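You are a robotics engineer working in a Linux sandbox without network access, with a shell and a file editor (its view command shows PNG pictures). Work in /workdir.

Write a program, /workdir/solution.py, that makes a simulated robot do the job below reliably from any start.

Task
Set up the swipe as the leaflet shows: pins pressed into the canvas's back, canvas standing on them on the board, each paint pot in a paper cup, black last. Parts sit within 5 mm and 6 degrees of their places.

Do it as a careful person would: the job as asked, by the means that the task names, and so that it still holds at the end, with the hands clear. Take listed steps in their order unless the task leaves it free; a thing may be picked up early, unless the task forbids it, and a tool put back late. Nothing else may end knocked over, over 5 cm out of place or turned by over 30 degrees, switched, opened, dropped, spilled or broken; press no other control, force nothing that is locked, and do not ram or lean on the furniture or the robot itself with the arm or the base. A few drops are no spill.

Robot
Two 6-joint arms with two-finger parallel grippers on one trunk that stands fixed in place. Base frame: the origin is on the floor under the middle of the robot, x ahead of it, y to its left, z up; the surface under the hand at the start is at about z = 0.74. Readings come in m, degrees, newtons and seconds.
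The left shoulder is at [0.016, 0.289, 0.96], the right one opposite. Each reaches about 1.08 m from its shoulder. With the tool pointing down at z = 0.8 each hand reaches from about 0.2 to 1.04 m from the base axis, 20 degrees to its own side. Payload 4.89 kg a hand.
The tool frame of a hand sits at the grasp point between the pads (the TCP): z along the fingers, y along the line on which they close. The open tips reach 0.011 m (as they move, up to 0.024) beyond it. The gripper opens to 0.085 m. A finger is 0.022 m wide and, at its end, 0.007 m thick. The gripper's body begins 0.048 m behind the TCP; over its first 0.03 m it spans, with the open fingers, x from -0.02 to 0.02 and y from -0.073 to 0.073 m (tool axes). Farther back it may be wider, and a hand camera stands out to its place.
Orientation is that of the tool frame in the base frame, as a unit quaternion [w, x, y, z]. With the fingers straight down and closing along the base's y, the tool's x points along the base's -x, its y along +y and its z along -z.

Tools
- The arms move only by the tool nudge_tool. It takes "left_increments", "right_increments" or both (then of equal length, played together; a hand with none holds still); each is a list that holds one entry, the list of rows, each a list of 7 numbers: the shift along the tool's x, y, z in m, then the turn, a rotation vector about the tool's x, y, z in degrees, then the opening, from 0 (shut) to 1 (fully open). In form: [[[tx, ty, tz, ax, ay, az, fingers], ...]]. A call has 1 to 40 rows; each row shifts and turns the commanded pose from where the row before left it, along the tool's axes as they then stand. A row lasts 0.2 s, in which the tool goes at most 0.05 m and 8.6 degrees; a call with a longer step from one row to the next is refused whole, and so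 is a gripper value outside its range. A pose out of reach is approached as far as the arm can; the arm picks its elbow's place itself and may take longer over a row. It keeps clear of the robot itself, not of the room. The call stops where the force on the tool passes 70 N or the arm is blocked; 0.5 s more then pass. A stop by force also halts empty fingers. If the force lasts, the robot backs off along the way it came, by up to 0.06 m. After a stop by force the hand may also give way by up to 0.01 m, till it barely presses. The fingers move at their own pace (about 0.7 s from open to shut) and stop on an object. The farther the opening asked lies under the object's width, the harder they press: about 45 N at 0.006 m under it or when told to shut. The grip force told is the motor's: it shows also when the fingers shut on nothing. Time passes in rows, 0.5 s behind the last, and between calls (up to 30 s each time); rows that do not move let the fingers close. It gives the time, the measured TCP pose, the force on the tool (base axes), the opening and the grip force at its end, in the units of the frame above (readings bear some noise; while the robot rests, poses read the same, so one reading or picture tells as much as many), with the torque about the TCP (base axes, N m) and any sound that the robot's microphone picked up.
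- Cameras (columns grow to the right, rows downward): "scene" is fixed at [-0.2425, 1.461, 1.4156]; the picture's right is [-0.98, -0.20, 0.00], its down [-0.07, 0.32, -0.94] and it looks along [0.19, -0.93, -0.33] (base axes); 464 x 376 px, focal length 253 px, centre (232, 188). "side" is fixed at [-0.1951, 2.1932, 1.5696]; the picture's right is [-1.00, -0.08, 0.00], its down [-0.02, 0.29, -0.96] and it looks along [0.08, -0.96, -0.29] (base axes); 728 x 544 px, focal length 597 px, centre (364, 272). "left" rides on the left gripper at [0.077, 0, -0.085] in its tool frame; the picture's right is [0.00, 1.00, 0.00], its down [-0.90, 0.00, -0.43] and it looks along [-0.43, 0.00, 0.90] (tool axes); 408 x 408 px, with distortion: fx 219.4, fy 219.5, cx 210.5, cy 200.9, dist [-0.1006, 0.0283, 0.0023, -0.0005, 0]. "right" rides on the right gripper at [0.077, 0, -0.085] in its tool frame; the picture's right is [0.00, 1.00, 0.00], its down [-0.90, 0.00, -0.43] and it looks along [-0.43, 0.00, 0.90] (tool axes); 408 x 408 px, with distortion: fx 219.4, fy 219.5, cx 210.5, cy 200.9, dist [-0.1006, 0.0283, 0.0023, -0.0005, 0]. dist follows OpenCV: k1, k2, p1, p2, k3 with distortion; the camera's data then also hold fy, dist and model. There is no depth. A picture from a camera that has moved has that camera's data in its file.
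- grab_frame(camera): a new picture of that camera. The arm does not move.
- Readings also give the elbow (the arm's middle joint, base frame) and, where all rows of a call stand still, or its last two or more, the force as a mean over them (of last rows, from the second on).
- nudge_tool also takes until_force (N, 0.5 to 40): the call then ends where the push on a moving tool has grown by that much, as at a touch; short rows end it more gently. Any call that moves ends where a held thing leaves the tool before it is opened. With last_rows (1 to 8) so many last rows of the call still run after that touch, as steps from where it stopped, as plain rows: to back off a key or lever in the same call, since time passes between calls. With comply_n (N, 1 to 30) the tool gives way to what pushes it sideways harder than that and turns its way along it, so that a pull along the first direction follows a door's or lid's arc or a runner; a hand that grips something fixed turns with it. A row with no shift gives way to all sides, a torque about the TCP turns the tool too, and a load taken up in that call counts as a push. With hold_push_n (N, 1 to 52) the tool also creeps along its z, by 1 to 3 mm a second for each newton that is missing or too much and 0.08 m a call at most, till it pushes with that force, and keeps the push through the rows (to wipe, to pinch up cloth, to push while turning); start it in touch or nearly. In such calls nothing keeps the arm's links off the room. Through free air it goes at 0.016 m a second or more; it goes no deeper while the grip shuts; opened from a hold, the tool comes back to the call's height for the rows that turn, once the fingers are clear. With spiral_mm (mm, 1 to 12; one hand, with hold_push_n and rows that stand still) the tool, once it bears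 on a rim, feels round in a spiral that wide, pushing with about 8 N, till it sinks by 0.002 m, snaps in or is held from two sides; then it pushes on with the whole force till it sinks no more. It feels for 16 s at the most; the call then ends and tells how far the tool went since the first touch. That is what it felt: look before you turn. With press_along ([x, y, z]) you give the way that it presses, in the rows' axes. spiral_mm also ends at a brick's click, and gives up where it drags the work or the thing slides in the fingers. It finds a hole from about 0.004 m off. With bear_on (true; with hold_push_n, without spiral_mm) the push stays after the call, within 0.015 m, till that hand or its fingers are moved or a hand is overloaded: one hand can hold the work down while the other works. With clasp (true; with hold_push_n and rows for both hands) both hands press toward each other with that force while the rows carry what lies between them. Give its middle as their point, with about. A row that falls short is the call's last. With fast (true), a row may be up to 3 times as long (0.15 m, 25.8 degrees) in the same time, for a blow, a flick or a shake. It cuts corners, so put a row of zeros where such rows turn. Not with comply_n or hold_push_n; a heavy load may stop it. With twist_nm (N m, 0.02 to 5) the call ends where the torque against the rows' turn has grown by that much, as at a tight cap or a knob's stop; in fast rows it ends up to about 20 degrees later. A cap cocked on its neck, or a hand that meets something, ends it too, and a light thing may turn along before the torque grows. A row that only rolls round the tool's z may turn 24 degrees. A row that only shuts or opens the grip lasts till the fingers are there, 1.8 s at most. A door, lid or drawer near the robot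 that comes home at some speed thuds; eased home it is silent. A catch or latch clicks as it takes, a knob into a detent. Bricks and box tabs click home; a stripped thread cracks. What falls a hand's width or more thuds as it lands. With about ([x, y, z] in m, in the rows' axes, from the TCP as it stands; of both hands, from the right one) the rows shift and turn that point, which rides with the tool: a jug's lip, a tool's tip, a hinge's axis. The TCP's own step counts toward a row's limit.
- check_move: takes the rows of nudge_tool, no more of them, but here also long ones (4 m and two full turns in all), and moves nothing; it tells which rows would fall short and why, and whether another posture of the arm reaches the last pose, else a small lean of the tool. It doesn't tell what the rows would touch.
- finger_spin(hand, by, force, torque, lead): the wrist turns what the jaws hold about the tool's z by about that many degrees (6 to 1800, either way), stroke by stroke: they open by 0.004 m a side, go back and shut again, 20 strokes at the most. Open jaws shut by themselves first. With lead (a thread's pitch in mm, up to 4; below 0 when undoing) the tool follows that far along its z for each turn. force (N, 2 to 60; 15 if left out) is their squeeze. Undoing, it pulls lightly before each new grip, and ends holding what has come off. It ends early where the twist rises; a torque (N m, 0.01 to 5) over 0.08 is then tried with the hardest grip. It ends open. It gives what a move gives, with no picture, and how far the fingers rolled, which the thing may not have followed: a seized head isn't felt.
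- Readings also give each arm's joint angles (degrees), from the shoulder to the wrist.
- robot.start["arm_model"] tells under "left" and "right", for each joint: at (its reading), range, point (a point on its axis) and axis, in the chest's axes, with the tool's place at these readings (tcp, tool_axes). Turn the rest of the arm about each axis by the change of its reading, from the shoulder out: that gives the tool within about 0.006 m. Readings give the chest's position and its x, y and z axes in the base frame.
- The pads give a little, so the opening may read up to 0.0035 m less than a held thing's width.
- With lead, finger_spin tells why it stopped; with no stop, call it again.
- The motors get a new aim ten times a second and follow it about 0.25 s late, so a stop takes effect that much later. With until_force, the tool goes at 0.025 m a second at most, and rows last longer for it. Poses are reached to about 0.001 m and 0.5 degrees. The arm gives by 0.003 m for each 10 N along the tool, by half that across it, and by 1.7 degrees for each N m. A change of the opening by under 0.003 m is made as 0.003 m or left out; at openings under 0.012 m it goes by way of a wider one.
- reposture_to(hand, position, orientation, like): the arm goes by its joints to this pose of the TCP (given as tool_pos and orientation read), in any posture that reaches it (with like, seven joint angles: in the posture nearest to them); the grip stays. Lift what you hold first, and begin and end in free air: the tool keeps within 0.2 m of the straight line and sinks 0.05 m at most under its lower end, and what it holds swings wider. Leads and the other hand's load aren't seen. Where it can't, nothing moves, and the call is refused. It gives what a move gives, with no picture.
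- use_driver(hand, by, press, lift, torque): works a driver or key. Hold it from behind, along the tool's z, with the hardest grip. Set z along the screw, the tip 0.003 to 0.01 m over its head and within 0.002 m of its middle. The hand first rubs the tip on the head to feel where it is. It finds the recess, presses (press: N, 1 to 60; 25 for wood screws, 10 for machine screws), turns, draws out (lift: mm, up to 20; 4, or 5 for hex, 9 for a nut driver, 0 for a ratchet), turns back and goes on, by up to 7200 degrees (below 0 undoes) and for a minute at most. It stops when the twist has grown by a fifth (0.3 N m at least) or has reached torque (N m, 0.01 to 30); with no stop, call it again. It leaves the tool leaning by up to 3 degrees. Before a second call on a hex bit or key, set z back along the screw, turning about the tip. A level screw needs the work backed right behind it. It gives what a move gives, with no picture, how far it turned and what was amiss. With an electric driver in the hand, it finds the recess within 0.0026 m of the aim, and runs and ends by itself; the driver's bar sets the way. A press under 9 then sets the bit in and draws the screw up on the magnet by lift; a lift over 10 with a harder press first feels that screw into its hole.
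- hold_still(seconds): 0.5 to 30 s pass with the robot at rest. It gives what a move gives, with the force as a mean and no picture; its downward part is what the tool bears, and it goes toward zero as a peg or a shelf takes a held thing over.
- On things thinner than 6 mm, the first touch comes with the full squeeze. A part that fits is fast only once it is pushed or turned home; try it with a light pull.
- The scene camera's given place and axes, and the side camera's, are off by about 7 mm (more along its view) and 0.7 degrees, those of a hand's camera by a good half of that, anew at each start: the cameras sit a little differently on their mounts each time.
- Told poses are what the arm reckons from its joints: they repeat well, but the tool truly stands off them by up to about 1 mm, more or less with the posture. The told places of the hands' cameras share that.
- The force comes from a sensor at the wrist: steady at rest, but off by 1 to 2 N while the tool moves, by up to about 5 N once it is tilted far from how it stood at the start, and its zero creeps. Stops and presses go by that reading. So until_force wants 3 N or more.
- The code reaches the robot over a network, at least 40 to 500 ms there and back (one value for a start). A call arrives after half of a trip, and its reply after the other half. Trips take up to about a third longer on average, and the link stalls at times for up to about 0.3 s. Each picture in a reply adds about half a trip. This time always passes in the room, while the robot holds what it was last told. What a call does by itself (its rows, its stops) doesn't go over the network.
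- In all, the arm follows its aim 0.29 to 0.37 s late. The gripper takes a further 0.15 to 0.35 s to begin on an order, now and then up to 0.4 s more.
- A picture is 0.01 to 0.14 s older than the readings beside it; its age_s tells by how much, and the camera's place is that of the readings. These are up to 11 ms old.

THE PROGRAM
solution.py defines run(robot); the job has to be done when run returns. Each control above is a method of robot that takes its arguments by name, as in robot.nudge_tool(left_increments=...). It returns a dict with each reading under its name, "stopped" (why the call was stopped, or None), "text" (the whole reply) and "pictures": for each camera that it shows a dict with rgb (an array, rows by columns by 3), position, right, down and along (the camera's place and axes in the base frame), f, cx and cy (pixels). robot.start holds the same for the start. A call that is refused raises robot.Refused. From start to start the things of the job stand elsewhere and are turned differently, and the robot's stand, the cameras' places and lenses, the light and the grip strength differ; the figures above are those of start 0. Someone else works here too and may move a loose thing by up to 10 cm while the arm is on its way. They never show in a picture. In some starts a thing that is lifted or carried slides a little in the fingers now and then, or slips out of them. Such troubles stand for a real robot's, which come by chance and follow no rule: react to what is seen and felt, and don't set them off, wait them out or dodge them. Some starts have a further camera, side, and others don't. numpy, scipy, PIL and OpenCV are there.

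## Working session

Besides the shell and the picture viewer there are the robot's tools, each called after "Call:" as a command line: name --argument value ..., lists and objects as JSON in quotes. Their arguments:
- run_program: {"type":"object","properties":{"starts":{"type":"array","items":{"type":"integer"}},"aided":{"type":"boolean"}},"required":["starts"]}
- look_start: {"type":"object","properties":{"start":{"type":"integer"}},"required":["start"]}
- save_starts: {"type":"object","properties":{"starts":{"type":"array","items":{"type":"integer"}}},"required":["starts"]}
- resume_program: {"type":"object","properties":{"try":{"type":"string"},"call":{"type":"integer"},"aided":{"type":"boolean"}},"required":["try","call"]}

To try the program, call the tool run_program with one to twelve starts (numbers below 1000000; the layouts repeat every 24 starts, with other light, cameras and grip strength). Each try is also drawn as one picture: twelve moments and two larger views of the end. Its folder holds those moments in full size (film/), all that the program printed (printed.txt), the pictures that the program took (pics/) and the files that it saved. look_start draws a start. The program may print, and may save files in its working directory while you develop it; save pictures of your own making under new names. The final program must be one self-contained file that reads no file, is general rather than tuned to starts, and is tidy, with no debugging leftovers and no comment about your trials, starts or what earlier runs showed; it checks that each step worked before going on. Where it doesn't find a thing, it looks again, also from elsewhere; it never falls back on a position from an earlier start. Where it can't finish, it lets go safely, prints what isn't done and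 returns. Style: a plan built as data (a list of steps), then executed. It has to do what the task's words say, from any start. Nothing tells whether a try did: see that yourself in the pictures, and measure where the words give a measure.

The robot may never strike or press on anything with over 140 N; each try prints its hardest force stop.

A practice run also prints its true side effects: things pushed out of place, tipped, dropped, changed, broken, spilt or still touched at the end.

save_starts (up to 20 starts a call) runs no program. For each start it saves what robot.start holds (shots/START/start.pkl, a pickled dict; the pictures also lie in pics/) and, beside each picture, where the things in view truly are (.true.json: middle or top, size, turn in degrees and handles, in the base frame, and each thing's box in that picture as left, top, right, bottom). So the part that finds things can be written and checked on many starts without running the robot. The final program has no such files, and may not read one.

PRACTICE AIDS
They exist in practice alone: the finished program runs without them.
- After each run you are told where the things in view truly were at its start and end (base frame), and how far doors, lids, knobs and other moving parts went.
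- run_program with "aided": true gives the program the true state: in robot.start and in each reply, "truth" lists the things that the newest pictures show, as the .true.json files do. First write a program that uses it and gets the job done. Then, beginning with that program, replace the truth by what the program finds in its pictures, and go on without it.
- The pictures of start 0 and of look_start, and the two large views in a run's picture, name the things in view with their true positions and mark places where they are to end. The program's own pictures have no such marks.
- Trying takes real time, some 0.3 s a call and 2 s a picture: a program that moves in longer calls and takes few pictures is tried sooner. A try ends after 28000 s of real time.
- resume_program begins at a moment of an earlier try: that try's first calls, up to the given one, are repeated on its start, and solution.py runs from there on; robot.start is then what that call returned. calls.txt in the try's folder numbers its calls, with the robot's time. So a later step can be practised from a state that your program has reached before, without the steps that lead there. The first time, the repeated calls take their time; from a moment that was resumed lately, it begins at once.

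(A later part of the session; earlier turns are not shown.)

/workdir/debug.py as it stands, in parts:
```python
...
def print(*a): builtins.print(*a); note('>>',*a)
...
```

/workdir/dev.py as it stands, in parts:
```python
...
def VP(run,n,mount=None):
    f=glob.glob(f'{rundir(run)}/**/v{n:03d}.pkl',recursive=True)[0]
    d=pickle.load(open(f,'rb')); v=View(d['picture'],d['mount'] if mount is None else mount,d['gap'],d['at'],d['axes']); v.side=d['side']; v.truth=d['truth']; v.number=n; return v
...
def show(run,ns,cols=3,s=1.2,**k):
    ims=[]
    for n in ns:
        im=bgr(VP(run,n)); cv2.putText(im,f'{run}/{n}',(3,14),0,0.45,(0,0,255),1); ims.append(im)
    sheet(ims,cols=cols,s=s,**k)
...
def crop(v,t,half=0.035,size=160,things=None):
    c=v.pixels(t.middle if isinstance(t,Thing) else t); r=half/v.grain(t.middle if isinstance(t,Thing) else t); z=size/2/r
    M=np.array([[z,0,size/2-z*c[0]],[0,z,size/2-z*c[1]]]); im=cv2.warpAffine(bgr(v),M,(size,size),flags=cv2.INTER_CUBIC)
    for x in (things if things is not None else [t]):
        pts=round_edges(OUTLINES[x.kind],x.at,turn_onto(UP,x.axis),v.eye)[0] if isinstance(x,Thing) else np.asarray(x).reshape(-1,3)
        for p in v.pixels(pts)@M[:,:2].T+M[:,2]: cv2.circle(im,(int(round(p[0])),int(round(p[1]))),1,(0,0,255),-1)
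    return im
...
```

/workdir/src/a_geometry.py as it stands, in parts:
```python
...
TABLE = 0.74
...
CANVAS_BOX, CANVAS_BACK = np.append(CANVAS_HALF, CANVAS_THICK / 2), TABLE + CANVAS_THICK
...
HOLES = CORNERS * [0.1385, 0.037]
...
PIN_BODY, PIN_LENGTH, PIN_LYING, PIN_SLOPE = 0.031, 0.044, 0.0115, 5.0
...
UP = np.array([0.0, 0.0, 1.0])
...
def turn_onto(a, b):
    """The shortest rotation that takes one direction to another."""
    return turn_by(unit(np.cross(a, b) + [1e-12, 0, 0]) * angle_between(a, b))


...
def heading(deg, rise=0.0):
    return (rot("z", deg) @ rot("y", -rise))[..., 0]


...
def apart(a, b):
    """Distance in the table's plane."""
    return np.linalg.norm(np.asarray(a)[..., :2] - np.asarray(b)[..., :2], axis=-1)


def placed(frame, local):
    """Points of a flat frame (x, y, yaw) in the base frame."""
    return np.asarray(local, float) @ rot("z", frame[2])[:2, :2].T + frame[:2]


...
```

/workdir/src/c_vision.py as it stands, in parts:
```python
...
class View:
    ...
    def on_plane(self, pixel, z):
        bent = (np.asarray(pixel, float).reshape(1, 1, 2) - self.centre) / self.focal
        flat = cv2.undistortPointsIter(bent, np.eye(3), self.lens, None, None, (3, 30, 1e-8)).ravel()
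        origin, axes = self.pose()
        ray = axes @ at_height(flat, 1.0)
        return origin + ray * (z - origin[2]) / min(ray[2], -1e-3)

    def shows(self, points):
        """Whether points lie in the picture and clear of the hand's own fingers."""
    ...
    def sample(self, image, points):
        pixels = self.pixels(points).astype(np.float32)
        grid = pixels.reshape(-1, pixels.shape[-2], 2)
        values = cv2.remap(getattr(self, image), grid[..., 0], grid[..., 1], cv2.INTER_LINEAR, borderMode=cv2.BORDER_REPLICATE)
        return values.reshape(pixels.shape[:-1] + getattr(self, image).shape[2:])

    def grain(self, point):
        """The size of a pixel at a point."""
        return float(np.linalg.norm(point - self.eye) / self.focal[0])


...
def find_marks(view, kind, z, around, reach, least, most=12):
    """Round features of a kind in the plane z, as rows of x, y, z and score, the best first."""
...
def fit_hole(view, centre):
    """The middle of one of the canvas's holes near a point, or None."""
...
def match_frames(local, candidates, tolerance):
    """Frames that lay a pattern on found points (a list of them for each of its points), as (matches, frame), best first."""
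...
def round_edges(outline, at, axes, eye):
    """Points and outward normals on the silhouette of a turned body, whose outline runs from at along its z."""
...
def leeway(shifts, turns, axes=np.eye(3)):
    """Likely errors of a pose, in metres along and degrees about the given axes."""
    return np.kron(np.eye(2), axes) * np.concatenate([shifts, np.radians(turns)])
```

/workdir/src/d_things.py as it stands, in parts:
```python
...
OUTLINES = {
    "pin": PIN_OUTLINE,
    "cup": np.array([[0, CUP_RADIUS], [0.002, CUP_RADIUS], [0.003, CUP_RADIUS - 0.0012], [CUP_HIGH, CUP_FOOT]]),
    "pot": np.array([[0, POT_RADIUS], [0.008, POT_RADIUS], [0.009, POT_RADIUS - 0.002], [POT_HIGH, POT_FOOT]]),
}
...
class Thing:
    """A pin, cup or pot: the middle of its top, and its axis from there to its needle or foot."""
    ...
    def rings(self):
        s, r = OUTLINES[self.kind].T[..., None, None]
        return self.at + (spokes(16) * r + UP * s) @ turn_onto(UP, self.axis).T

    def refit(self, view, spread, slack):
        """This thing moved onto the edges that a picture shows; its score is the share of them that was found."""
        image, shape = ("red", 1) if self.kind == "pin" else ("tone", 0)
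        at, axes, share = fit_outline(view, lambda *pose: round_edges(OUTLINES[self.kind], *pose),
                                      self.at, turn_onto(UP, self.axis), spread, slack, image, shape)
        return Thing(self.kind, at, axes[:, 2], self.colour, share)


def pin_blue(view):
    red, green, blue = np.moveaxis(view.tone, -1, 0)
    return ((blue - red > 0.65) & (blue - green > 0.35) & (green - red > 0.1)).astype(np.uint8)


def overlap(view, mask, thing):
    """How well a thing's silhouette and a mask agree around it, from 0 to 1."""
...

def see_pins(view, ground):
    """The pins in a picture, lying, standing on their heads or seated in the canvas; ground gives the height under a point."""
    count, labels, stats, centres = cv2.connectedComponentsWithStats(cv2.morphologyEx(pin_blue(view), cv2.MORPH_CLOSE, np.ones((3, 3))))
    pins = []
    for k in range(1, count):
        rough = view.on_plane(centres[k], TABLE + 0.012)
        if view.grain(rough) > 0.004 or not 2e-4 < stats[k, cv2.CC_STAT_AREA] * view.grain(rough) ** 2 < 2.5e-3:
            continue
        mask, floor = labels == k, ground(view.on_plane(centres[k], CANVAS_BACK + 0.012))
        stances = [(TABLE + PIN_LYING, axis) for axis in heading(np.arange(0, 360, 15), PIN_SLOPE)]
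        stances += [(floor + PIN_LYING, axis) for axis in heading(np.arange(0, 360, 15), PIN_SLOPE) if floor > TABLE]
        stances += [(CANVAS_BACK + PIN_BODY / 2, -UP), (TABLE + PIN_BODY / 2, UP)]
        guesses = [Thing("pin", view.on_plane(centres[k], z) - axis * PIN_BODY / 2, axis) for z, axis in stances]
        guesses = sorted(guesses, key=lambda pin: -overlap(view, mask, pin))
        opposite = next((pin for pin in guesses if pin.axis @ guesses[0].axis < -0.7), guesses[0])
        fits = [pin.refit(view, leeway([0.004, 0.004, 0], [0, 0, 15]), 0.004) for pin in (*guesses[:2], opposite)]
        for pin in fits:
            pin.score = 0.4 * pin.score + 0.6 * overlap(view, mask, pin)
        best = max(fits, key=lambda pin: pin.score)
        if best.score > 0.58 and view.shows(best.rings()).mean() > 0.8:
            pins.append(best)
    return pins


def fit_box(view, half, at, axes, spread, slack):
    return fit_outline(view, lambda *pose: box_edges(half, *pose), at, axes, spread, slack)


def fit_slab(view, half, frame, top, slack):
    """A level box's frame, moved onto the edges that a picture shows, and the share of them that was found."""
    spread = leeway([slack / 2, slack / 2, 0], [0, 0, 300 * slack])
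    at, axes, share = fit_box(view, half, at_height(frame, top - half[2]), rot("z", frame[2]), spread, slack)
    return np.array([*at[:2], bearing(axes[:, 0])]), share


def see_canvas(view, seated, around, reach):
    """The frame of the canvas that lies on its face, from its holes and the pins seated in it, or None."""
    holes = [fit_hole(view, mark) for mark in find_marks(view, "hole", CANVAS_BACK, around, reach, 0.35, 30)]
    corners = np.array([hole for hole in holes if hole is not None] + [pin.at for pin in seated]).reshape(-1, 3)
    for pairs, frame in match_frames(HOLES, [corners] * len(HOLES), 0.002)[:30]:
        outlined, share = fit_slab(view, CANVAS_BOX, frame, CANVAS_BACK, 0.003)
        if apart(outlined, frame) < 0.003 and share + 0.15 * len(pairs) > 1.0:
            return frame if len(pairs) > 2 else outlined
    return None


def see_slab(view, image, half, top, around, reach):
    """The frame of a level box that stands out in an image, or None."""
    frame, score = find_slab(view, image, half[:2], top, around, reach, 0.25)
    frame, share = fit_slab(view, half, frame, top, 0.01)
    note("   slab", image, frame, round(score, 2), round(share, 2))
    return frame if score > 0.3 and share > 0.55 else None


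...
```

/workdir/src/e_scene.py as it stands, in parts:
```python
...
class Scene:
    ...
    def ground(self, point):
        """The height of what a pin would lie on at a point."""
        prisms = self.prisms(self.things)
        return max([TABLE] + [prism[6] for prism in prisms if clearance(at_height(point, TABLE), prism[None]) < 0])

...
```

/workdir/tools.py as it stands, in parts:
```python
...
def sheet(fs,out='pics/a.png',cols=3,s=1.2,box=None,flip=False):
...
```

View /workdir/runs/016_start1/film.png

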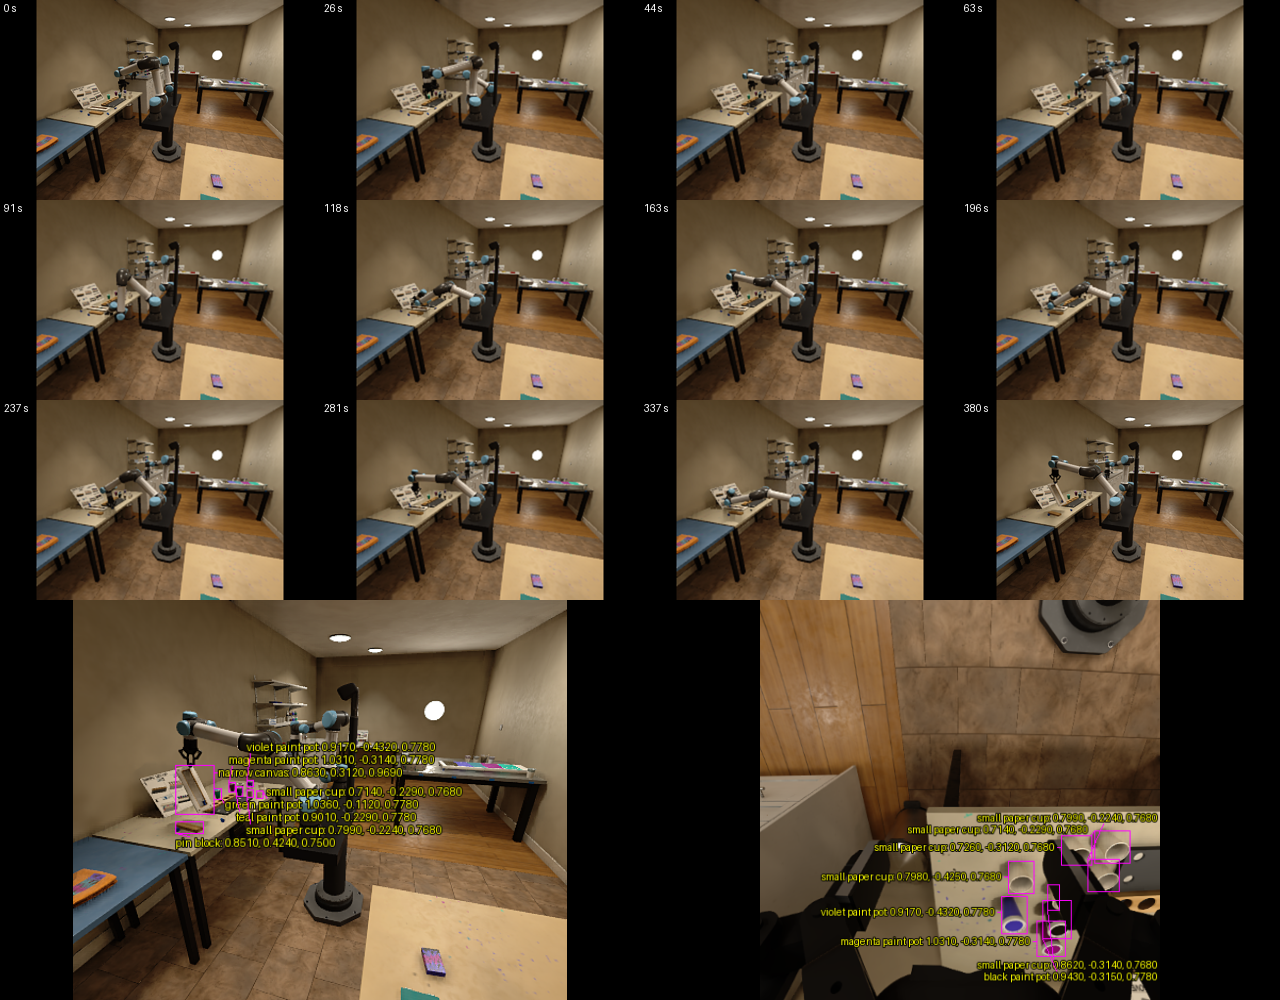

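```bash
cd /workdir && cat > t9.py <<'E'
from dev import *
show(16,[13,14,15,18,19,23],cols=3,s=1.1)
for n in (12,15,19,23):
    v=VP(16,n)
    print(n,[(t['name'] if 'name' in t else t, t.get('middle'), t.get('size')) for t in v.truth if 'pin' in t.get('name','') or 'canvas' in t.get('name','')])
    print([(p.at,p.axis,p.score) for p in see_pins(v,lambda p:TABLE)])
E
python3 t9.py
```

```text
12 [('narrow canvas', None, [0.305, 0.102, 0.022]), ('blue push pin', None, [0.026, 0.026, 0.044]), ('blue push pin', None, [0.026, 0.026, 0.044]), ('blue push pin', None, [0.026, 0.026, 0.044]), ('blue push pin', None, [0.026, 0.026, 0.044]), ('pin block', None, [0.048, 0.18, 0.021])]
[(array([0.6692, 0.3958, 0.7501]), array([ 0.8398, -0.5358,  0.0872]), 0.7751733706843469), (array([0.6959, 0.195 , 0.7501]), array([-0.0156,  0.9961,  0.0872]), 0.7404212900570462), (array([0.9131, 0.4603, 0.7501]), array([-0.8413,  0.5335,  0.0872]), 0.7582680201997944)]
15 [('narrow canvas', None, [0.305, 0.102, 0.022]), ('blue push pin', None, [0.026, 0.026, 0.044]), ('blue push pin', None, [0.026, 0.026, 0.044]), ('blue push pin', None, [0.026, 0.026, 0.044]), ('blue push pin', None, [0.026, 0.026, 0.044]), ('pin block', None, [0.048, 0.18, 0.021])]
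[(array([1.0821, 0.4122, 0.7501]), array([-0.9356,  0.3421,  0.0872]), 0.8291803482807044), (array([0.6961, 0.195 , 0.7501]), array([-0.0674,  0.9939,  0.0872]), 0.6712449525233515), (array([1.0787, 0.2315, 0.7501]), array([-0.8942,  0.4392,  0.0872]), 0.7200253637631735)]
19 [('narrow canvas', None, [0.305, 0.102, 0.022]), ('blue push pin', None, [0.026, 0.026, 0.044]), ('blue push pin', None, [0.026, 0.026, 0.044]), ('blue push pin', None, [0.026, 0.026, 0.044]), ('blue push pin', None, [0.026, 0.026, 0.044]), ('pin block', None, [0.048, 0.18, 0.021])]
[(array([1.0823, 0.412 , 0.7501]), array([-0.9358,  0.3416,  0.0872]), 0.8184524839574641), (array([1.1045, 0.2354, 0.7501]), array([-0.9156,  0.3924,  0.0872]), 0.8290396069658214)]
23 [('narrow canvas', None, [0.305, 0.102, 0.022]), ('blue push pin', None, [0.026, 0.026, 0.044]), ('blue push pin', None, [0.026, 0.026, 0.044]), ('blue push pin', None, [0.026, 0.026, 0.044]), ('pin block', None, [0.048, 0.18, 0.021])]
[(array([1.082 , 0.4119, 0.7501]), array([-0.9343,  0.3455,  0.0872]), 0.8190341998549069), (array([1.0371, 0.2869, 0.7501]), array([ 0.8155, -0.5722,  0.0872]), 0.7804806246902003), (array([1.1214, 0.2268, 0.7501]), array([-0.8886,  0.4503,  0.0872]), 0.7865598678588868)]
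```

View /workdir/pics/a.png

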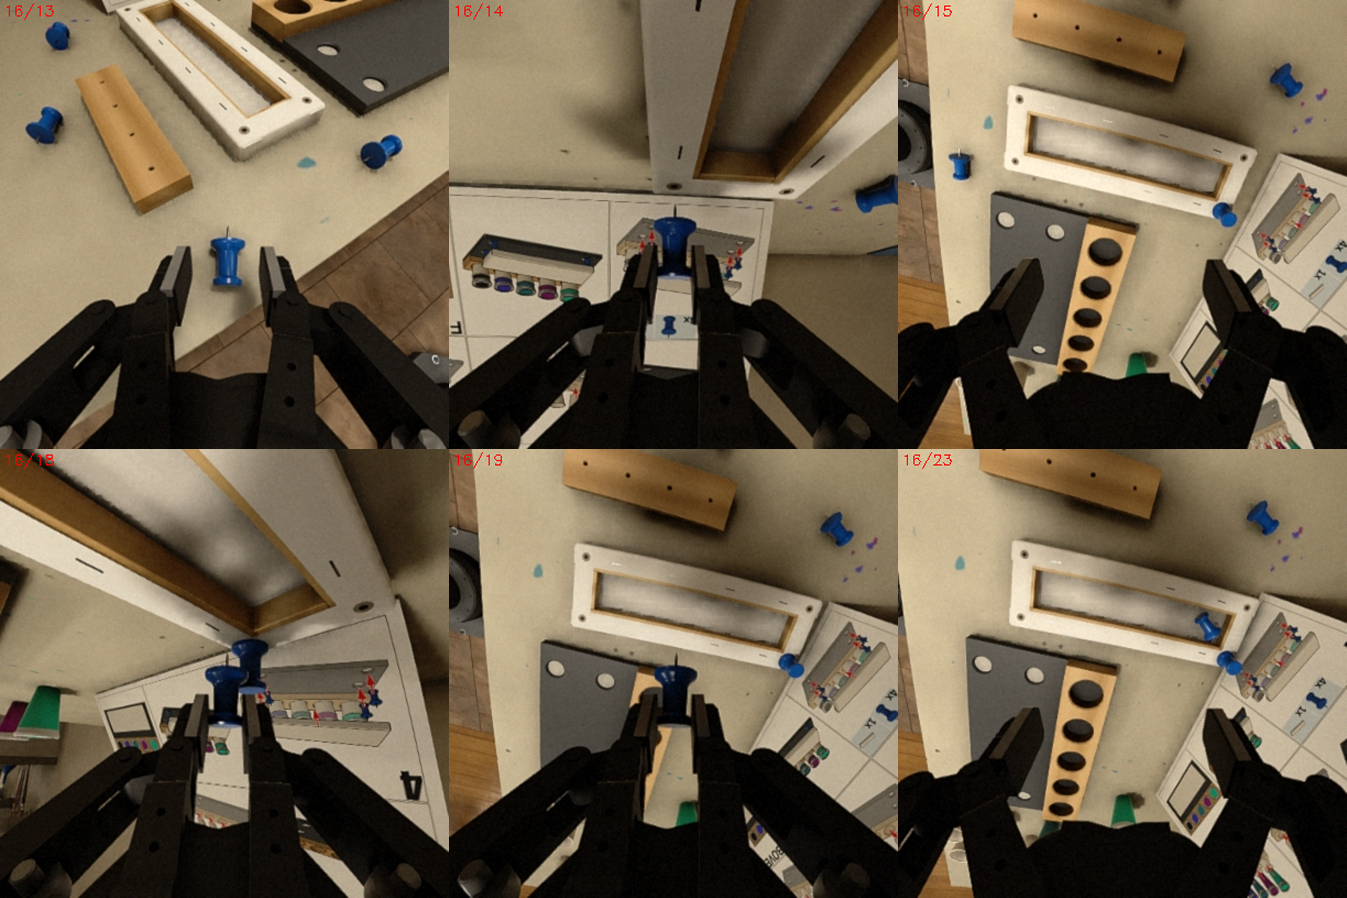

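View /workdir/pics/a.png

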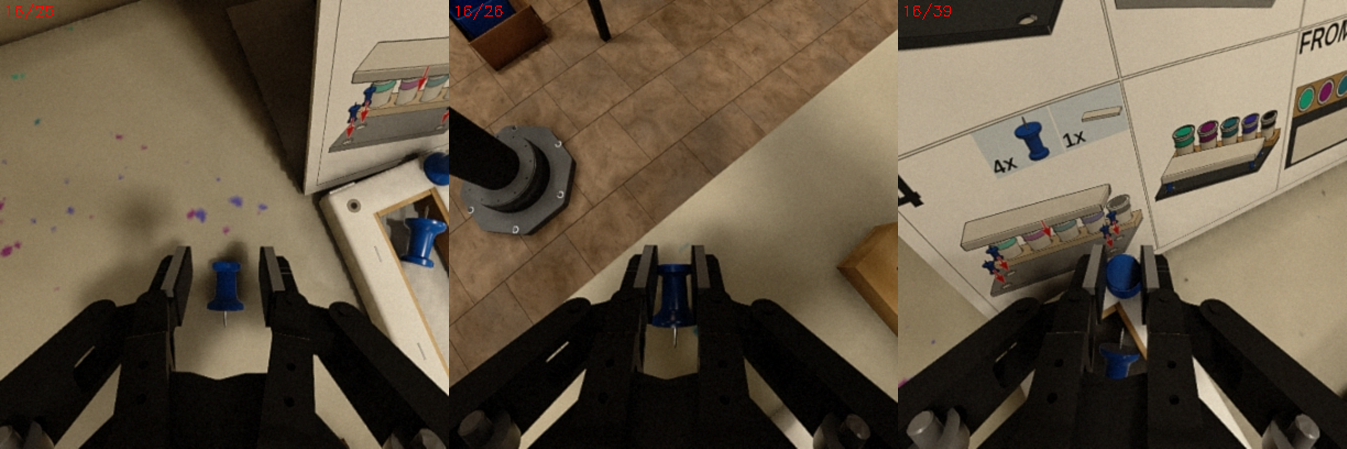

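```bash
cd /workdir && grep -l snap runs/*/printed.txt runs/*/log.txt 2>/dev/null; for f in $(grep -l snap runs/*/printed.txt runs/*/log.txt 2>/dev/null | head -2); do echo $f; grep -B14 -A3 snap $f | cut -c1-190 | head -45; done
```

```text
runs/010_start0/printed.txt
runs/016_start1/log.txt
runs/010_start0/printed.txt
    blue push pin [0.649, 0.156, 0.787] 165.0 3
    blue push pin [0.951, 0.306, 0.752] 69.0 95
    blue push pin [0.979, 0.052, 0.752] -167.0 95
    pin block [0.797, 0.25, 0.75] -90.0 0
75.3 go left [0.6333, 0.155, 0.8139] err [-0.3 -0.3  0.4] [0. 0. 0.] F [-1.5, -2.3, -0.1] T [0.24, -0.13, 0.25] gap 0.0195 45.1  
76.7 go left [0.6332, 0.155, 0.8118] err [-0.4 -0.3  0.3] [0. 0. 0.] F [-0.7, -1.7, -0.4] T [0.16, -0.1, 0.18] gap 0.0195 45.1  
78.2 go left [0.6333, 0.1553, 0.8103] err [-0.3  0.   0.8] [ 0.  -0.1 -0.1] F [-0.4, -1.3, 1.0] T [0.14, -0.19, 0.16] gap 0.0195 44.7  
79.7 go left [0.633, 0.1553, 0.809] err [-0.6  0.   1.5] [ 0.  -0.2 -0. ] F [-0.5, -2.1, 3.6] T [0.23, -0.23, 0.25] gap 0.0195 45.2  
81.1 go left [0.633, 0.1552, 0.807] err [-0.6 -0.1  1.5] [ 0.  -0.2 -0. ] F [-0.3, -1.9, 3.7] T [0.18, -0.21, 0.2] gap 0.0195 45.0  
82.9 go left [0.633, 0.1551, 0.8062] err [-0.6 -0.2  2.7] [ 0.  -0.4 -0. ] F [-0.7, -1.7, 6.1] T [0.19, -0.22, 0.21] gap 0.0195 44.4  
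84.3 go left [0.6327, 0.1552, 0.8054] err [-0.9 -0.1  3.9] [ 0.  -0.4 -0. ] F [-1.1, -1.6, 8.2] T [0.22, -0.28, 0.21] gap 0.0195 44.5  
85.8 go left [0.6327, 0.1551, 0.8046] err [-0.9 -0.2  5.1] [ 0.  -0.3 -0. ] F [-1.6, -0.5, 11.4] T [0.13, -0.28, 0.12] gap 0.0195 44.6  
87.2 go left [0.6325, 0.1548, 0.804] err [-1.1 -0.5  6.5] [ 0.  -0.1 -0. ] F [-1.7, -0.6, 14.5] T [0.17, -0.3, 0.15] gap 0.0195 44.6  
89.0 go left [0.6325, 0.1548, 0.8036] err [-1.1 -0.5  8.1] [ 0.  -0.1 -0. ] F [-2.1, -0.7, 16.9] T [0.18, -0.32, 0.17] gap 0.0195 45.1  
90.4 go left [0.6331, 0.155, 0.7999] err [-0.5 -0.3  6.4] [0. 0. 0.] F [0.3, -1.0, 14.3] T [0.16, -0.25, 0.19] gap 0.0195 45.0  ['heard: snap']
91.9 go left [0.6331, 0.155, 0.7997] err [-0.5 -0.3  8.2] [-0.1 -0.  -0. ] F [-1.3, -1.0, 17.4] T [0.2, -0.24, 0.23] gap 0.0195 44.7  
93.3 go left [0.6332, 0.1552, 0.7995] err [-0.4 -0.1 10. ] [-0.1 -0.3 -0. ] F [-0.4, -2.1, 21.0] T [0.09, -0.28, 0.17] gap 0.0195 45.0  
95.1 go left [0.6332, 0.1547, 0.7994] err [-0.4 -0.6 11.9] [ 0.1 -0.5  0.1] F [0.3, -0.5, 26.1] T [0.19, -0.39, 0.22] gap 0.0195 44.1  
runs/016_start1/log.txt
  . 88.3 l [0.6636 0.3997 0.7997] e[-1.1  1.2 -0.2] F[ 0.2 -0.5  3.6] g0.0381 0.1 
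  . 91.3 l [0.6637 0.3995 0.7649] e[-1.  1.  0.] F[ 0.  -0.2  3.9] g0.0381 0.1 
  . 93.8 l [0.6637 0.3995 0.7649] e[-1.  1.  0.] F[ 0.  -0.2  3.7] g0.0199 27.2 
  . 100.9 l [1.0354 0.246  0.8239] e[-0.9  0.6  0. ] F[-0.1 -1.1  2. ] g0.0199 27.3 
  look v014 left
   in hand [-0.5445  0.0055  0.5371] [-0.1406 -0.1372  0.1401] 0.92
   hole [[1.0515 0.2472 0.762  0.9995]] [1.0517 0.247  0.762 ] [1.0515 0.2472 0.793 ]
  . 103.4 l [1.022  0.2446 0.8177] e[-1.4  0.5 -0.1] F[ 0.3 -0.7  2.1] g0.0199 27.2 
  . 105.9 l [1.022  0.2446 0.8119] e[-1.4  0.5  8.1] F[ 0.3 -0.5  3. ] g0.0199 26.9 stopped in row 8 (left hand): the force on the too
   touch [ 0.2611  0.0194 -0.1116]
  . 107.6 l [1.0219 0.2445 0.8174] e[-0.1 -0.1 -0.5] F[ 0.2 -1.1  2.3] g0.0199 27.5 
  . 109.4 l [1.0352 0.2446 0.8161] e[ 0.  -0.5 -0.3] F[ 0.4 -0.5  1.6] g0.0199 27.4 
  . 111.0 l [1.0348 0.2459 0.8162] e[-0.3  0.5  0. ] F[ 0.3 -0.6  2.2] g0.0199 27.8 
  . 112.7 l [1.0353 0.2448 0.8152] e[-0.1  0.3 -0.7] F[ 0.1 -0.6  2.1] g0.0199 27.2 
  . 118.3 l [1.0359 0.2446 0.7907] e[ 0.5  0.1 14.8] F[-0.1  0.5 23. ] g0.0196 26.7  heard: snap
   depth 0.021200000000000108 [  0.8071  -0.3605 -21.2   ]
  . 121.1 l [1.0364 0.2446 0.7908] e[ 1.   0.1 14.9] F[ 0.4 -0.9  2.2] g0.0305 0.1 
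  . 123.1 l [1.0346 0.2445 0.8107] e[-0.8  0.  -0.2] F[ 0.4 -0.8  1.8] g0.0305 0.1 
```

```bash
cd /workdir && cp -r src src_v1 && python3 - <<'E'
import re
p='src/d_things.py'; s=open(p).read()
a=s.index('def see_pins('); b=s.index('def fit_box(')
s=s[:a]+'''def see_pins(view, ground):
    """Each pin in a picture, read in two ways: as a loose one and as one seated in the canvas; ground gives the height under a point."""
    count, labels, stats, centres = cv2.connectedComponentsWithStats(cv2.morphologyEx(pin_blue(view), cv2.MORPH_CLOSE, np.ones((3, 3))))
    readings = []
    for k in range(1, count):
        rough = view.on_plane(centres[k], TABLE + 0.012)
        if view.grain(rough) > 0.004 or not 2e-4 < stats[k, cv2.CC_STAT_AREA] * view.grain(rough) ** 2 < 2.5e-3:
            continue
        mask, floor = labels == k, ground(view.on_plane(centres[k], CANVAS_BACK + 0.012))
        stances = [(CANVAS_BACK + PIN_BODY / 2, -UP), (floor + PIN_BODY / 2, UP)]
        stances += [(z + PIN_LYING, axis) for z in {TABLE, floor} for axis in heading(np.arange(0, 360, 15), PIN_SLOPE)]
        seated, *guesses = [Thing("pin", view.on_plane(centres[k], z) - axis * PIN_BODY / 2, axis) for z, axis in stances]
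        guesses = sorted(guesses, key=lambda pin: -overlap(view, mask, pin))
        opposite = next((pin for pin in guesses if pin.axis @ guesses[0].axis < -0.7), guesses[0])
        fits = [pin.refit(view, leeway([0.004, 0.004, 0], [0, 0, 15]), 0.004) for pin in (seated, *guesses[:2], opposite)]
        for pin in fits:
            pin.score = (0.4 * pin.score + 0.6 * overlap(view, mask, pin)) * (view.shows(pin.rings()).mean() > 0.8)
        readings.append((max(fits[1:], key=lambda pin: pin.score), fits[0]))
    return readings


'''+s[b:]
a=s.index('def see_canvas('); b=s.index('def see_slab(')
s=s[:a]+'''def see_canvas(view, pins, around, reach):
    """The frame of the canvas that lies on its face, from its holes and the pins that may be seated in it, or None."""
    holes = [fit_hole(view, mark) for mark in find_marks(view, "hole", CANVAS_BACK, around, reach, 0.35, 30)]
    corners = np.array([hole for hole in holes if hole is not None] + [pin.at for pin in pins]).reshape(-1, 3)
    for pairs, frame in match_frames(HOLES, [corners] * len(HOLES), 0.002)[:30]:
        outlined, share = fit_slab(view, CANVAS_BOX, frame, CANVAS_BACK, 0.003)
        if apart(outlined, frame) < 0.003 and share + 0.15 * len(pairs) > 1.0:
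            return frame if len(pairs) > 2 else outlined
    return None


'''+s[b:]
open(p,'w').write(s)
E
cat > t9.py <<'E'
from dev import *
for n in (10,11,12,15,16,19,21,23,24,27,30,32,35,37):
    v=VP(16,n)
    R=see_pins(v,lambda p:TABLE)
    c=[t for t in v.truth if 'canvas' in t['name']]
    fr=see_canvas(v,[s for l,s in R if s.score>0.55],[0.92,0.28],0.3)
    print(n,fr,[ (c0.get('middle_m') or c0.get('middle') or list(c0.keys())) for c0 in c][:1])
    for l,s in R: print('    loose',l.at,round(l.score,2),'seated',s.at,round(s.score,2), '' if fr is None else round(1000*apart(placed(fr,HOLES),s.at).min(),1))
E
python3 t9.py
```

```text
10 [0.9118 0.281  1.4262] [['name', 'centre', 'size', 'yaw', 'tilt', 'foot_top_z']]
    loose [0.6688 0.3959 0.7501] 0.74 seated [0.681  0.3724 0.793 ] 0.39 108.2
    loose [0.6956 0.1946 0.7501] 0.79 seated [0.6937 0.206  0.793 ] 0.48 87.7
    loose [0.9118 0.4586 0.7501] 0.71 seated [0.8843 0.4511 0.793 ] 0.26 176.4
    loose [1.0659 0.4083 0.7501] 0.0 seated [1.0323 0.4044 0.793 ] 0.0 84.7
11 [0.9121 0.2807 1.4462] [['name', 'centre', 'size', 'yaw', 'tilt', 'foot_top_z']]
    loose [0.6693 0.3957 0.7501] 0.75 seated [0.6797 0.3882 0.793 ] 0.46 118.9
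    loose [0.6957 0.1942 0.7501] 0.73 seated [0.6942 0.2216 0.793 ] 0.56 82.5
    loose [0.9129 0.4591 0.7501] 0.7 seated [0.8864 0.4648 0.793 ] 0.35 188.7
    loose [1.0829 0.4116 0.7501] 0.72 seated [1.0382 0.4155 0.793 ] 0.4 95.0
12 None [['name', 'centre', 'size', 'yaw', 'tilt', 'foot_top_z']]
    loose [0.6692 0.3958 0.7501] 0.78 seated [0.6755 0.3894 0.793 ] 0.54 
    loose [0.6959 0.195  0.7501] 0.74 seated [0.6856 0.2308 0.793 ] 0.39 
    loose [0.9131 0.4603 0.7501] 0.76 seated [0.8662 0.4619 0.793 ] 0.29 
15 [0.9123 0.2806 1.4112] [['name', 'centre', 'size', 'yaw', 'tilt', 'foot_top_z']]
    loose [1.0821 0.4122 0.7501] 0.83 seated [1.0537 0.4121 0.793 ] 0.44 91.2
    loose [0.6961 0.195  0.7501] 0.67 seated [0.7143 0.2213 0.793 ] 0.38 63.3
    loose [1.0787 0.2315 0.7501] 0.72 seated [1.0521 0.247  0.793 ] 0.8 0.4
    loose [1.2752 0.2147 0.7501] 0.47 seated [1.2566 0.2229 0.793 ] 0.0 206.3
16 [0.9119 0.2827 1.3095] [['name', 'centre', 'size', 'yaw', 'tilt', 'foot_top_z']]
    loose [0.6952 0.1946 0.7501] 0.79 seated [0.6873 0.211  0.793 ] 0.43 92.5
    loose [0.9117 0.4577 0.7501] 0.0 seated [0.8694 0.4364 0.793 ] 0.0 154.1
19 [   0.9337    0.2789 -176.868 ] [['name', 'centre', 'size', 'yaw', 'tilt', 'foot_top_z']]
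    loose [1.0823 0.412  0.7501] 0.82 seated [1.0536 0.4108 0.793 ] 0.45 89.0
    loose [1.1045 0.2354 0.7501] 0.83 seated [1.0743 0.2494 0.793 ] 0.79 0.3
    loose [0.93   0.1784 0.74  ] 0.36 seated [0.9315 0.1906 0.793 ] 0.42 141.0
    loose [1.3064 0.2078 0.7501] 0.51 seated [1.2571 0.2226 0.793 ] 0.0 185.1
21 [0.9423 0.2771 3.094 ] [['name', 'centre', 'size', 'yaw', 'tilt', 'foot_top_z']]
    loose [1.0821 0.4118 0.7501] 0.82 seated [1.0531 0.4105 0.793 ] 0.46 92.5
    loose [1.1134 0.2319 0.7501] 0.85 seated [1.0824 0.2477 0.793 ] 0.82 0.2
    loose [0.9549 0.1533 0.7501] 0.35 seated [0.9508 0.1887 0.793 ] 0.44 144.4
    loose [1.3044 0.2068 0.7501] 0.49 seated [1.2585 0.2218 0.793 ] 0.34 177.8
23 [0.9508 0.2737 2.3028] [['name', 'centre', 'size', 'yaw', 'tilt', 'foot_top_z']]
    loose [1.082  0.4119 0.7501] 0.82 seated [1.054  0.4106 0.793 ] 0.46 100.2
    loose [1.0371 0.2869 0.7501] 0.78 seated [1.0402 0.2826 0.793 ] 0.56 58.2
    loose [1.1214 0.2268 0.7501] 0.79 seated [1.0908 0.2422 0.793 ] 0.82 0.2
    loose [1.3056 0.2079 0.7501] 0.48 seated [1.2625 0.2215 0.793 ] 0.32 173.1
24 [   0.9506    0.2725 -177.6788] [['name', 'centre', 'size', 'yaw', 'tilt', 'foot_top_z']]
    loose [1.07   0.2562 0.7501] 0.66 seated [1.0389 0.2909 0.793 ] 0.57 54.2
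    loose [1.0827 0.4115 0.7501] 0.79 seated [1.0446 0.4188 0.793 ] 0.49 112.2
    loose [1.114  0.2161 0.74  ] 0.73 seated [1.0917 0.2414 0.793 ] 0.83 1.2
    loose [1.4693 0.0361 0.74  ] 0.0 seated [1.401  0.0847 0.793 ] 0.0 347.6
27 [0.9514 0.2741 2.3622] [['name', 'centre', 'size', 'yaw', 'tilt', 'foot_top_z']]
    loose [0.6783 0.2892 0.7501] 0.76 seated [0.6836 0.2803 0.793 ] 0.54 130.3
    loose [1.046  0.2946 0.7501] 0.0 seated [0.9987 0.2866 0.793 ] 0.0 94.5
30 [   0.951     0.2737 -177.6597] [['name', 'centre', 'size', 'yaw', 'tilt', 'foot_top_z']]
    loose [1.0378 0.287  0.7501] 0.8 seated [1.0411 0.2787 0.793 ] 0.53 60.0
    loose [1.1231 0.2262 0.7501] 0.85 seated [1.0908 0.2424 0.793 ] 0.82 0.0
    loose [0.9689 0.1606 0.74  ] 0.39 seated [0.9654 0.1754 0.793 ] 0.43 142.2
    loose [1.3168 0.2033 0.7501] 0.46 seated [1.2694 0.2198 0.793 ] 0.33 180.0
32 [0.9581 0.2717 1.8722] [['name', 'centre', 'size', 'yaw', 'tilt', 'foot_top_z']]
    loose [1.0445 0.2837 0.7501] 0.78 seated [1.0457 0.2803 0.793 ] 0.53 59.5
    loose [1.1302 0.2228 0.7501] 0.84 seated [1.0982 0.2391 0.793 ] 0.81 0.5
    loose [0.9698 0.1611 0.74  ] 0.38 seated [0.9649 0.1757 0.793 ] 0.4 147.2
    loose [1.328  0.2022 0.7501] 0.48 seated [1.2775 0.219  0.793 ] 0.36 181.0
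35 [   0.9638    0.2701 -178.4866] [['name', 'centre', 'size', 'yaw', 'tilt', 'foot_top_z']]
    loose [1.0765 0.2614 0.7501] 0.66 seated [1.0508 0.2774 0.793 ] 0.51 60.4
    loose [1.1363 0.2201 0.7501] 0.86 seated [1.1033 0.2367 0.793 ] 0.82 0.1
    loose [0.9741 0.1639 0.74  ] 0.46 seated [0.9726 0.1736 0.793 ] 0.44 145.0
    loose [1.3341 0.2014 0.7501] 0.45 seated [1.2834 0.2183 0.793 ] 0.34 181.1
37 None [['name', 'centre', 'size', 'yaw', 'tilt', 'foot_top_z']]
    loose [1.0522 0.2832 0.7501] 0.75 seated [1.0467 0.2681 0.793 ] 0.38 
    loose [1.1295 0.2329 0.74  ] 0.61 seated [1.1037 0.2361 0.793 ] 0.79 
    loose [1.7704 0.2522 0.7501] 0.56 seated [1.6052 0.2557 0.793 ] 0.41 
```

```bash
cd /workdir && cat > t9.py <<'E'
from dev import *
ims=[]
for n,pt in ((13,[0.6692,0.3958,0.75]),(17,[0.6952,0.1946,0.75]),(25,[1.0827,0.4115,0.75]),(12,[0.6692,0.3958,0.75]),(24,[1.0827,0.4115,0.75]),(37,[1.1037,0.2361,0.79])):
    v=VP(16,n)
    R=[p for r in see_pins(v,lambda p:TABLE) for p in r]
    p=min(R,key=lambda p:np.linalg.norm(p.at-pt)); print(p)
    ims.append(crop(v,p,0.028,400))
sheet(ims,cols=3,s=1)
print([t for t in VP(16,12).truth if 'push' in t['name']][0])
E
python3 t9.py
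```

```text
Thing(kind='pin', at=array([0.6699, 0.3952, 0.7501]), axis=array([ 0.8242, -0.5596,  0.0872]), colour='', score=np.float64(0.7101110205848424))
Thing(kind='pin', at=array([0.6952, 0.1953, 0.7501]), axis=array([-0.0057,  0.9962,  0.0872]), colour='', score=np.float64(0.7061566116893491))
Thing(kind='pin', at=array([1.0816, 0.4119, 0.7501]), axis=array([-0.9366,  0.3394,  0.0872]), colour='', score=np.float64(0.7604527745928082))
Thing(kind='pin', at=array([0.6692, 0.3958, 0.7501]), axis=array([ 0.8398, -0.5358,  0.0872]), colour='', score=np.float64(0.7751733706843469))
Thing(kind='pin', at=array([1.0827, 0.4115, 0.7501]), axis=array([-0.9337,  0.3474,  0.0872]), colour='', score=np.float64(0.7867969052266266))
Thing(kind='pin', at=array([1.1037, 0.2361, 0.793 ]), axis=array([-0., -0., -1.]), colour='', score=np.float64(0.7949106947580973))
{'name': 'blue push pin', 'centre': [0.695, 0.217, 0.752], 'size': [0.026, 0.026, 0.044], 'yaw': -163.0, 'tilt': 95, 'foot_top_z': [0.734, 0.769]}
```

View /workdir/pics/a.png

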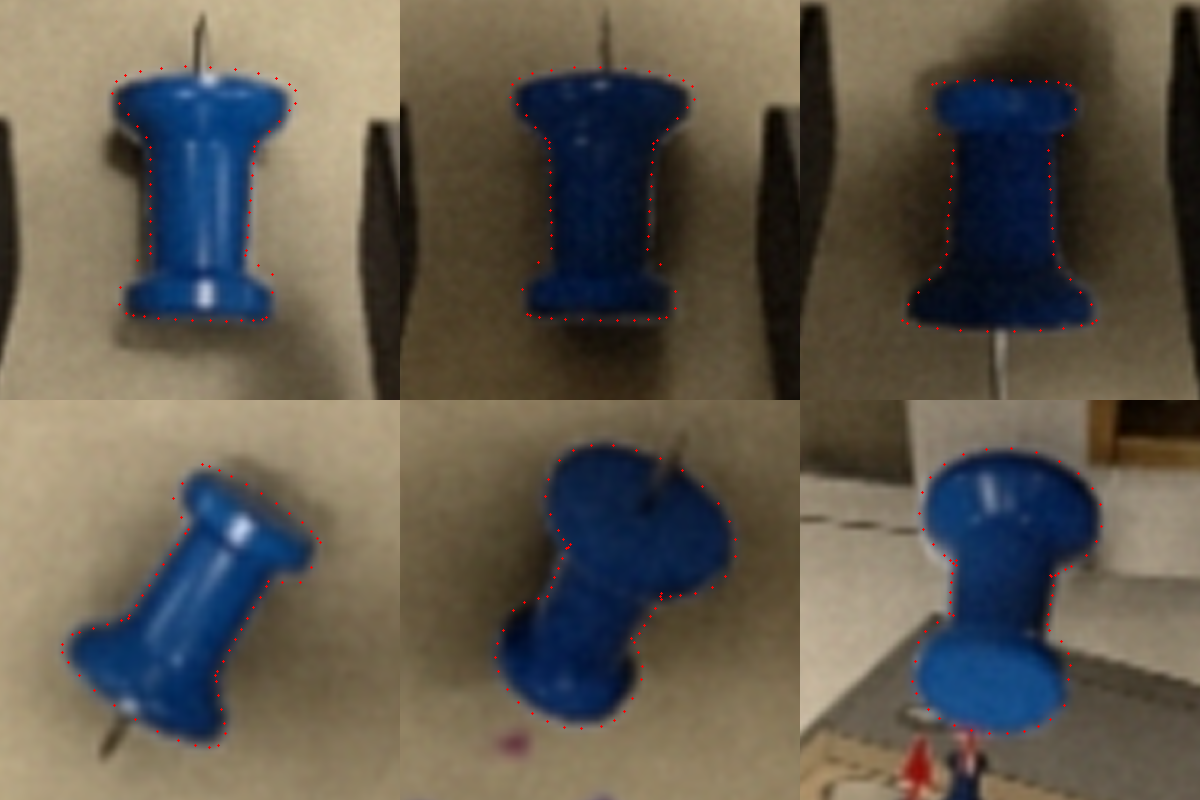

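```bash
cd /workdir && cat > t9.py <<'E'
from dev import *
from scipy.optimize import minimize
S=[]
for n,pt in ((13,[0.6692,0.3958,0.75]),(17,[0.6952,0.1946,0.75]),(25,[1.0827,0.4115,0.75]),(28,[0.678,0.289,0.75]),(12,[0.6692,0.3958,0.75]),(16,[0.6952,0.1946,0.75]),(27,[0.678,0.289,0.75]),(24,[1.0827,0.4115,0.75]),(37,[1.1037,0.2361,0.79]),(38,[1.1037,0.2361,0.79])):
    v=VP(16,n)
    R=[p for r in see_pins(v,lambda p:TABLE) for p in r]
    p=min(R,key=lambda p:np.linalg.norm(p.at-pt)); 
    if np.linalg.norm(p.at-pt)<0.004: S.append([v,p])
print(len(S))
def prof(x): return np.array([[0,x[0]-0.6],[0.8,x[0]],[x[1],x[0]],[x[2],x[3]],[x[4],x[5]],[x[6],x[7]],[x[8],x[7]]])/1000
def resid(x):
    out=[]
    for v,p in S:
        pts,nm=round_edges(prof(x),p.at,turn_onto(UP,p.axis),v.eye); ok=v.shows(pts); pts,nm=pts[ok],nm[ok]
        off=np.arange(-0.0015,0.00151,0.0001)
        pr=v.sample('red',pts[:,None]+nm[:,None]*off[:,None]).astype(float)
        sl=np.maximum(gaussian_filter1d(pr,2,axis=1,order=1,mode='nearest'),0)**3
        f=(sl*off).sum(1)/(sl.sum(1)+1e-12)*1000
        out.append(np.mean(np.minimum(f**2,0.6)))
    return np.mean(out)
x=np.array([10.0,5.2,6.5,6.5,23.5,7.1,29.8,12.7,30.6])
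print(resid(np.array([10.3,5.5,8,6.5,23.5,7.3,30,13,31])),resid(x))
for it in range(3):
    OUTLINES['pin']=prof(x)
    for s in S: s[1]=s[1].refit(s[0],leeway([0.002,0.002,0.0005],[1,1,5]),0.002)
    print([round(s[1].score,2) for s in S],[round(s[1].at[2]*1000,1) for s in S])
    r=minimize(resid,x,method='Powell',options=dict(xtol=0.05,ftol=1e-3,maxfev=250),bounds=[(a-1,a+1) for a in x]); x=r.x; print(x,r.fun)
sheet([crop(v,p,0.028,300) for v,p in S[:8]],cols=4,s=1)
E
time python3 t9.py
```

```text
10
0.19732528647944023 0.150706620656614
[0.8, 0.8, 0.89, 0.81, 0.97, 0.93, 0.91, 0.85, 0.84, 0.97] [np.float64(750.1), np.float64(750.1), np.float64(750.1), np.float64(750.1), np.float64(750.1), np.float64(750.1), np.float64(750.1), np.float64(750.1), np.float64(792.9), np.float64(793.0)]
[ 9.7334  4.2259  6.6501  6.3341 22.6211  6.9723 29.2721 12.5662 30.5891] 0.09685289477581996
[0.85, 0.87, 0.91, 0.87, 0.98, 0.97, 0.97, 0.93, 0.98, 0.97] [np.float64(750.0), np.float64(750.0), np.float64(750.1), np.float64(750.1), np.float64(750.1), np.float64(750.1), np.float64(750.1), np.float64(750.0), np.float64(792.9), np.float64(793.1)]
[ 9.7736  3.7147  6.5973  6.3033 22.5046  6.9714 28.999  12.5124 30.5136] 0.08279579124824643
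[0.83, 0.92, 0.89, 0.92, 0.97, 0.97, 0.97, 0.93, 0.95, 0.9] [np.float64(749.9), np.float64(749.9), np.float64(750.1), np.float64(750.1), np.float64(750.1), np.float64(750.1), np.float64(750.1), np.float64(750.0), np.float64(793.0), np.float64(793.1)]
[ 9.8098  3.4786  6.605   6.2874 22.4453  7.0087 28.9564 12.5302 30.3886] 0.07512977231353794
real	0m22.418s
user	0m22.414s
sys	0m0.190s
```

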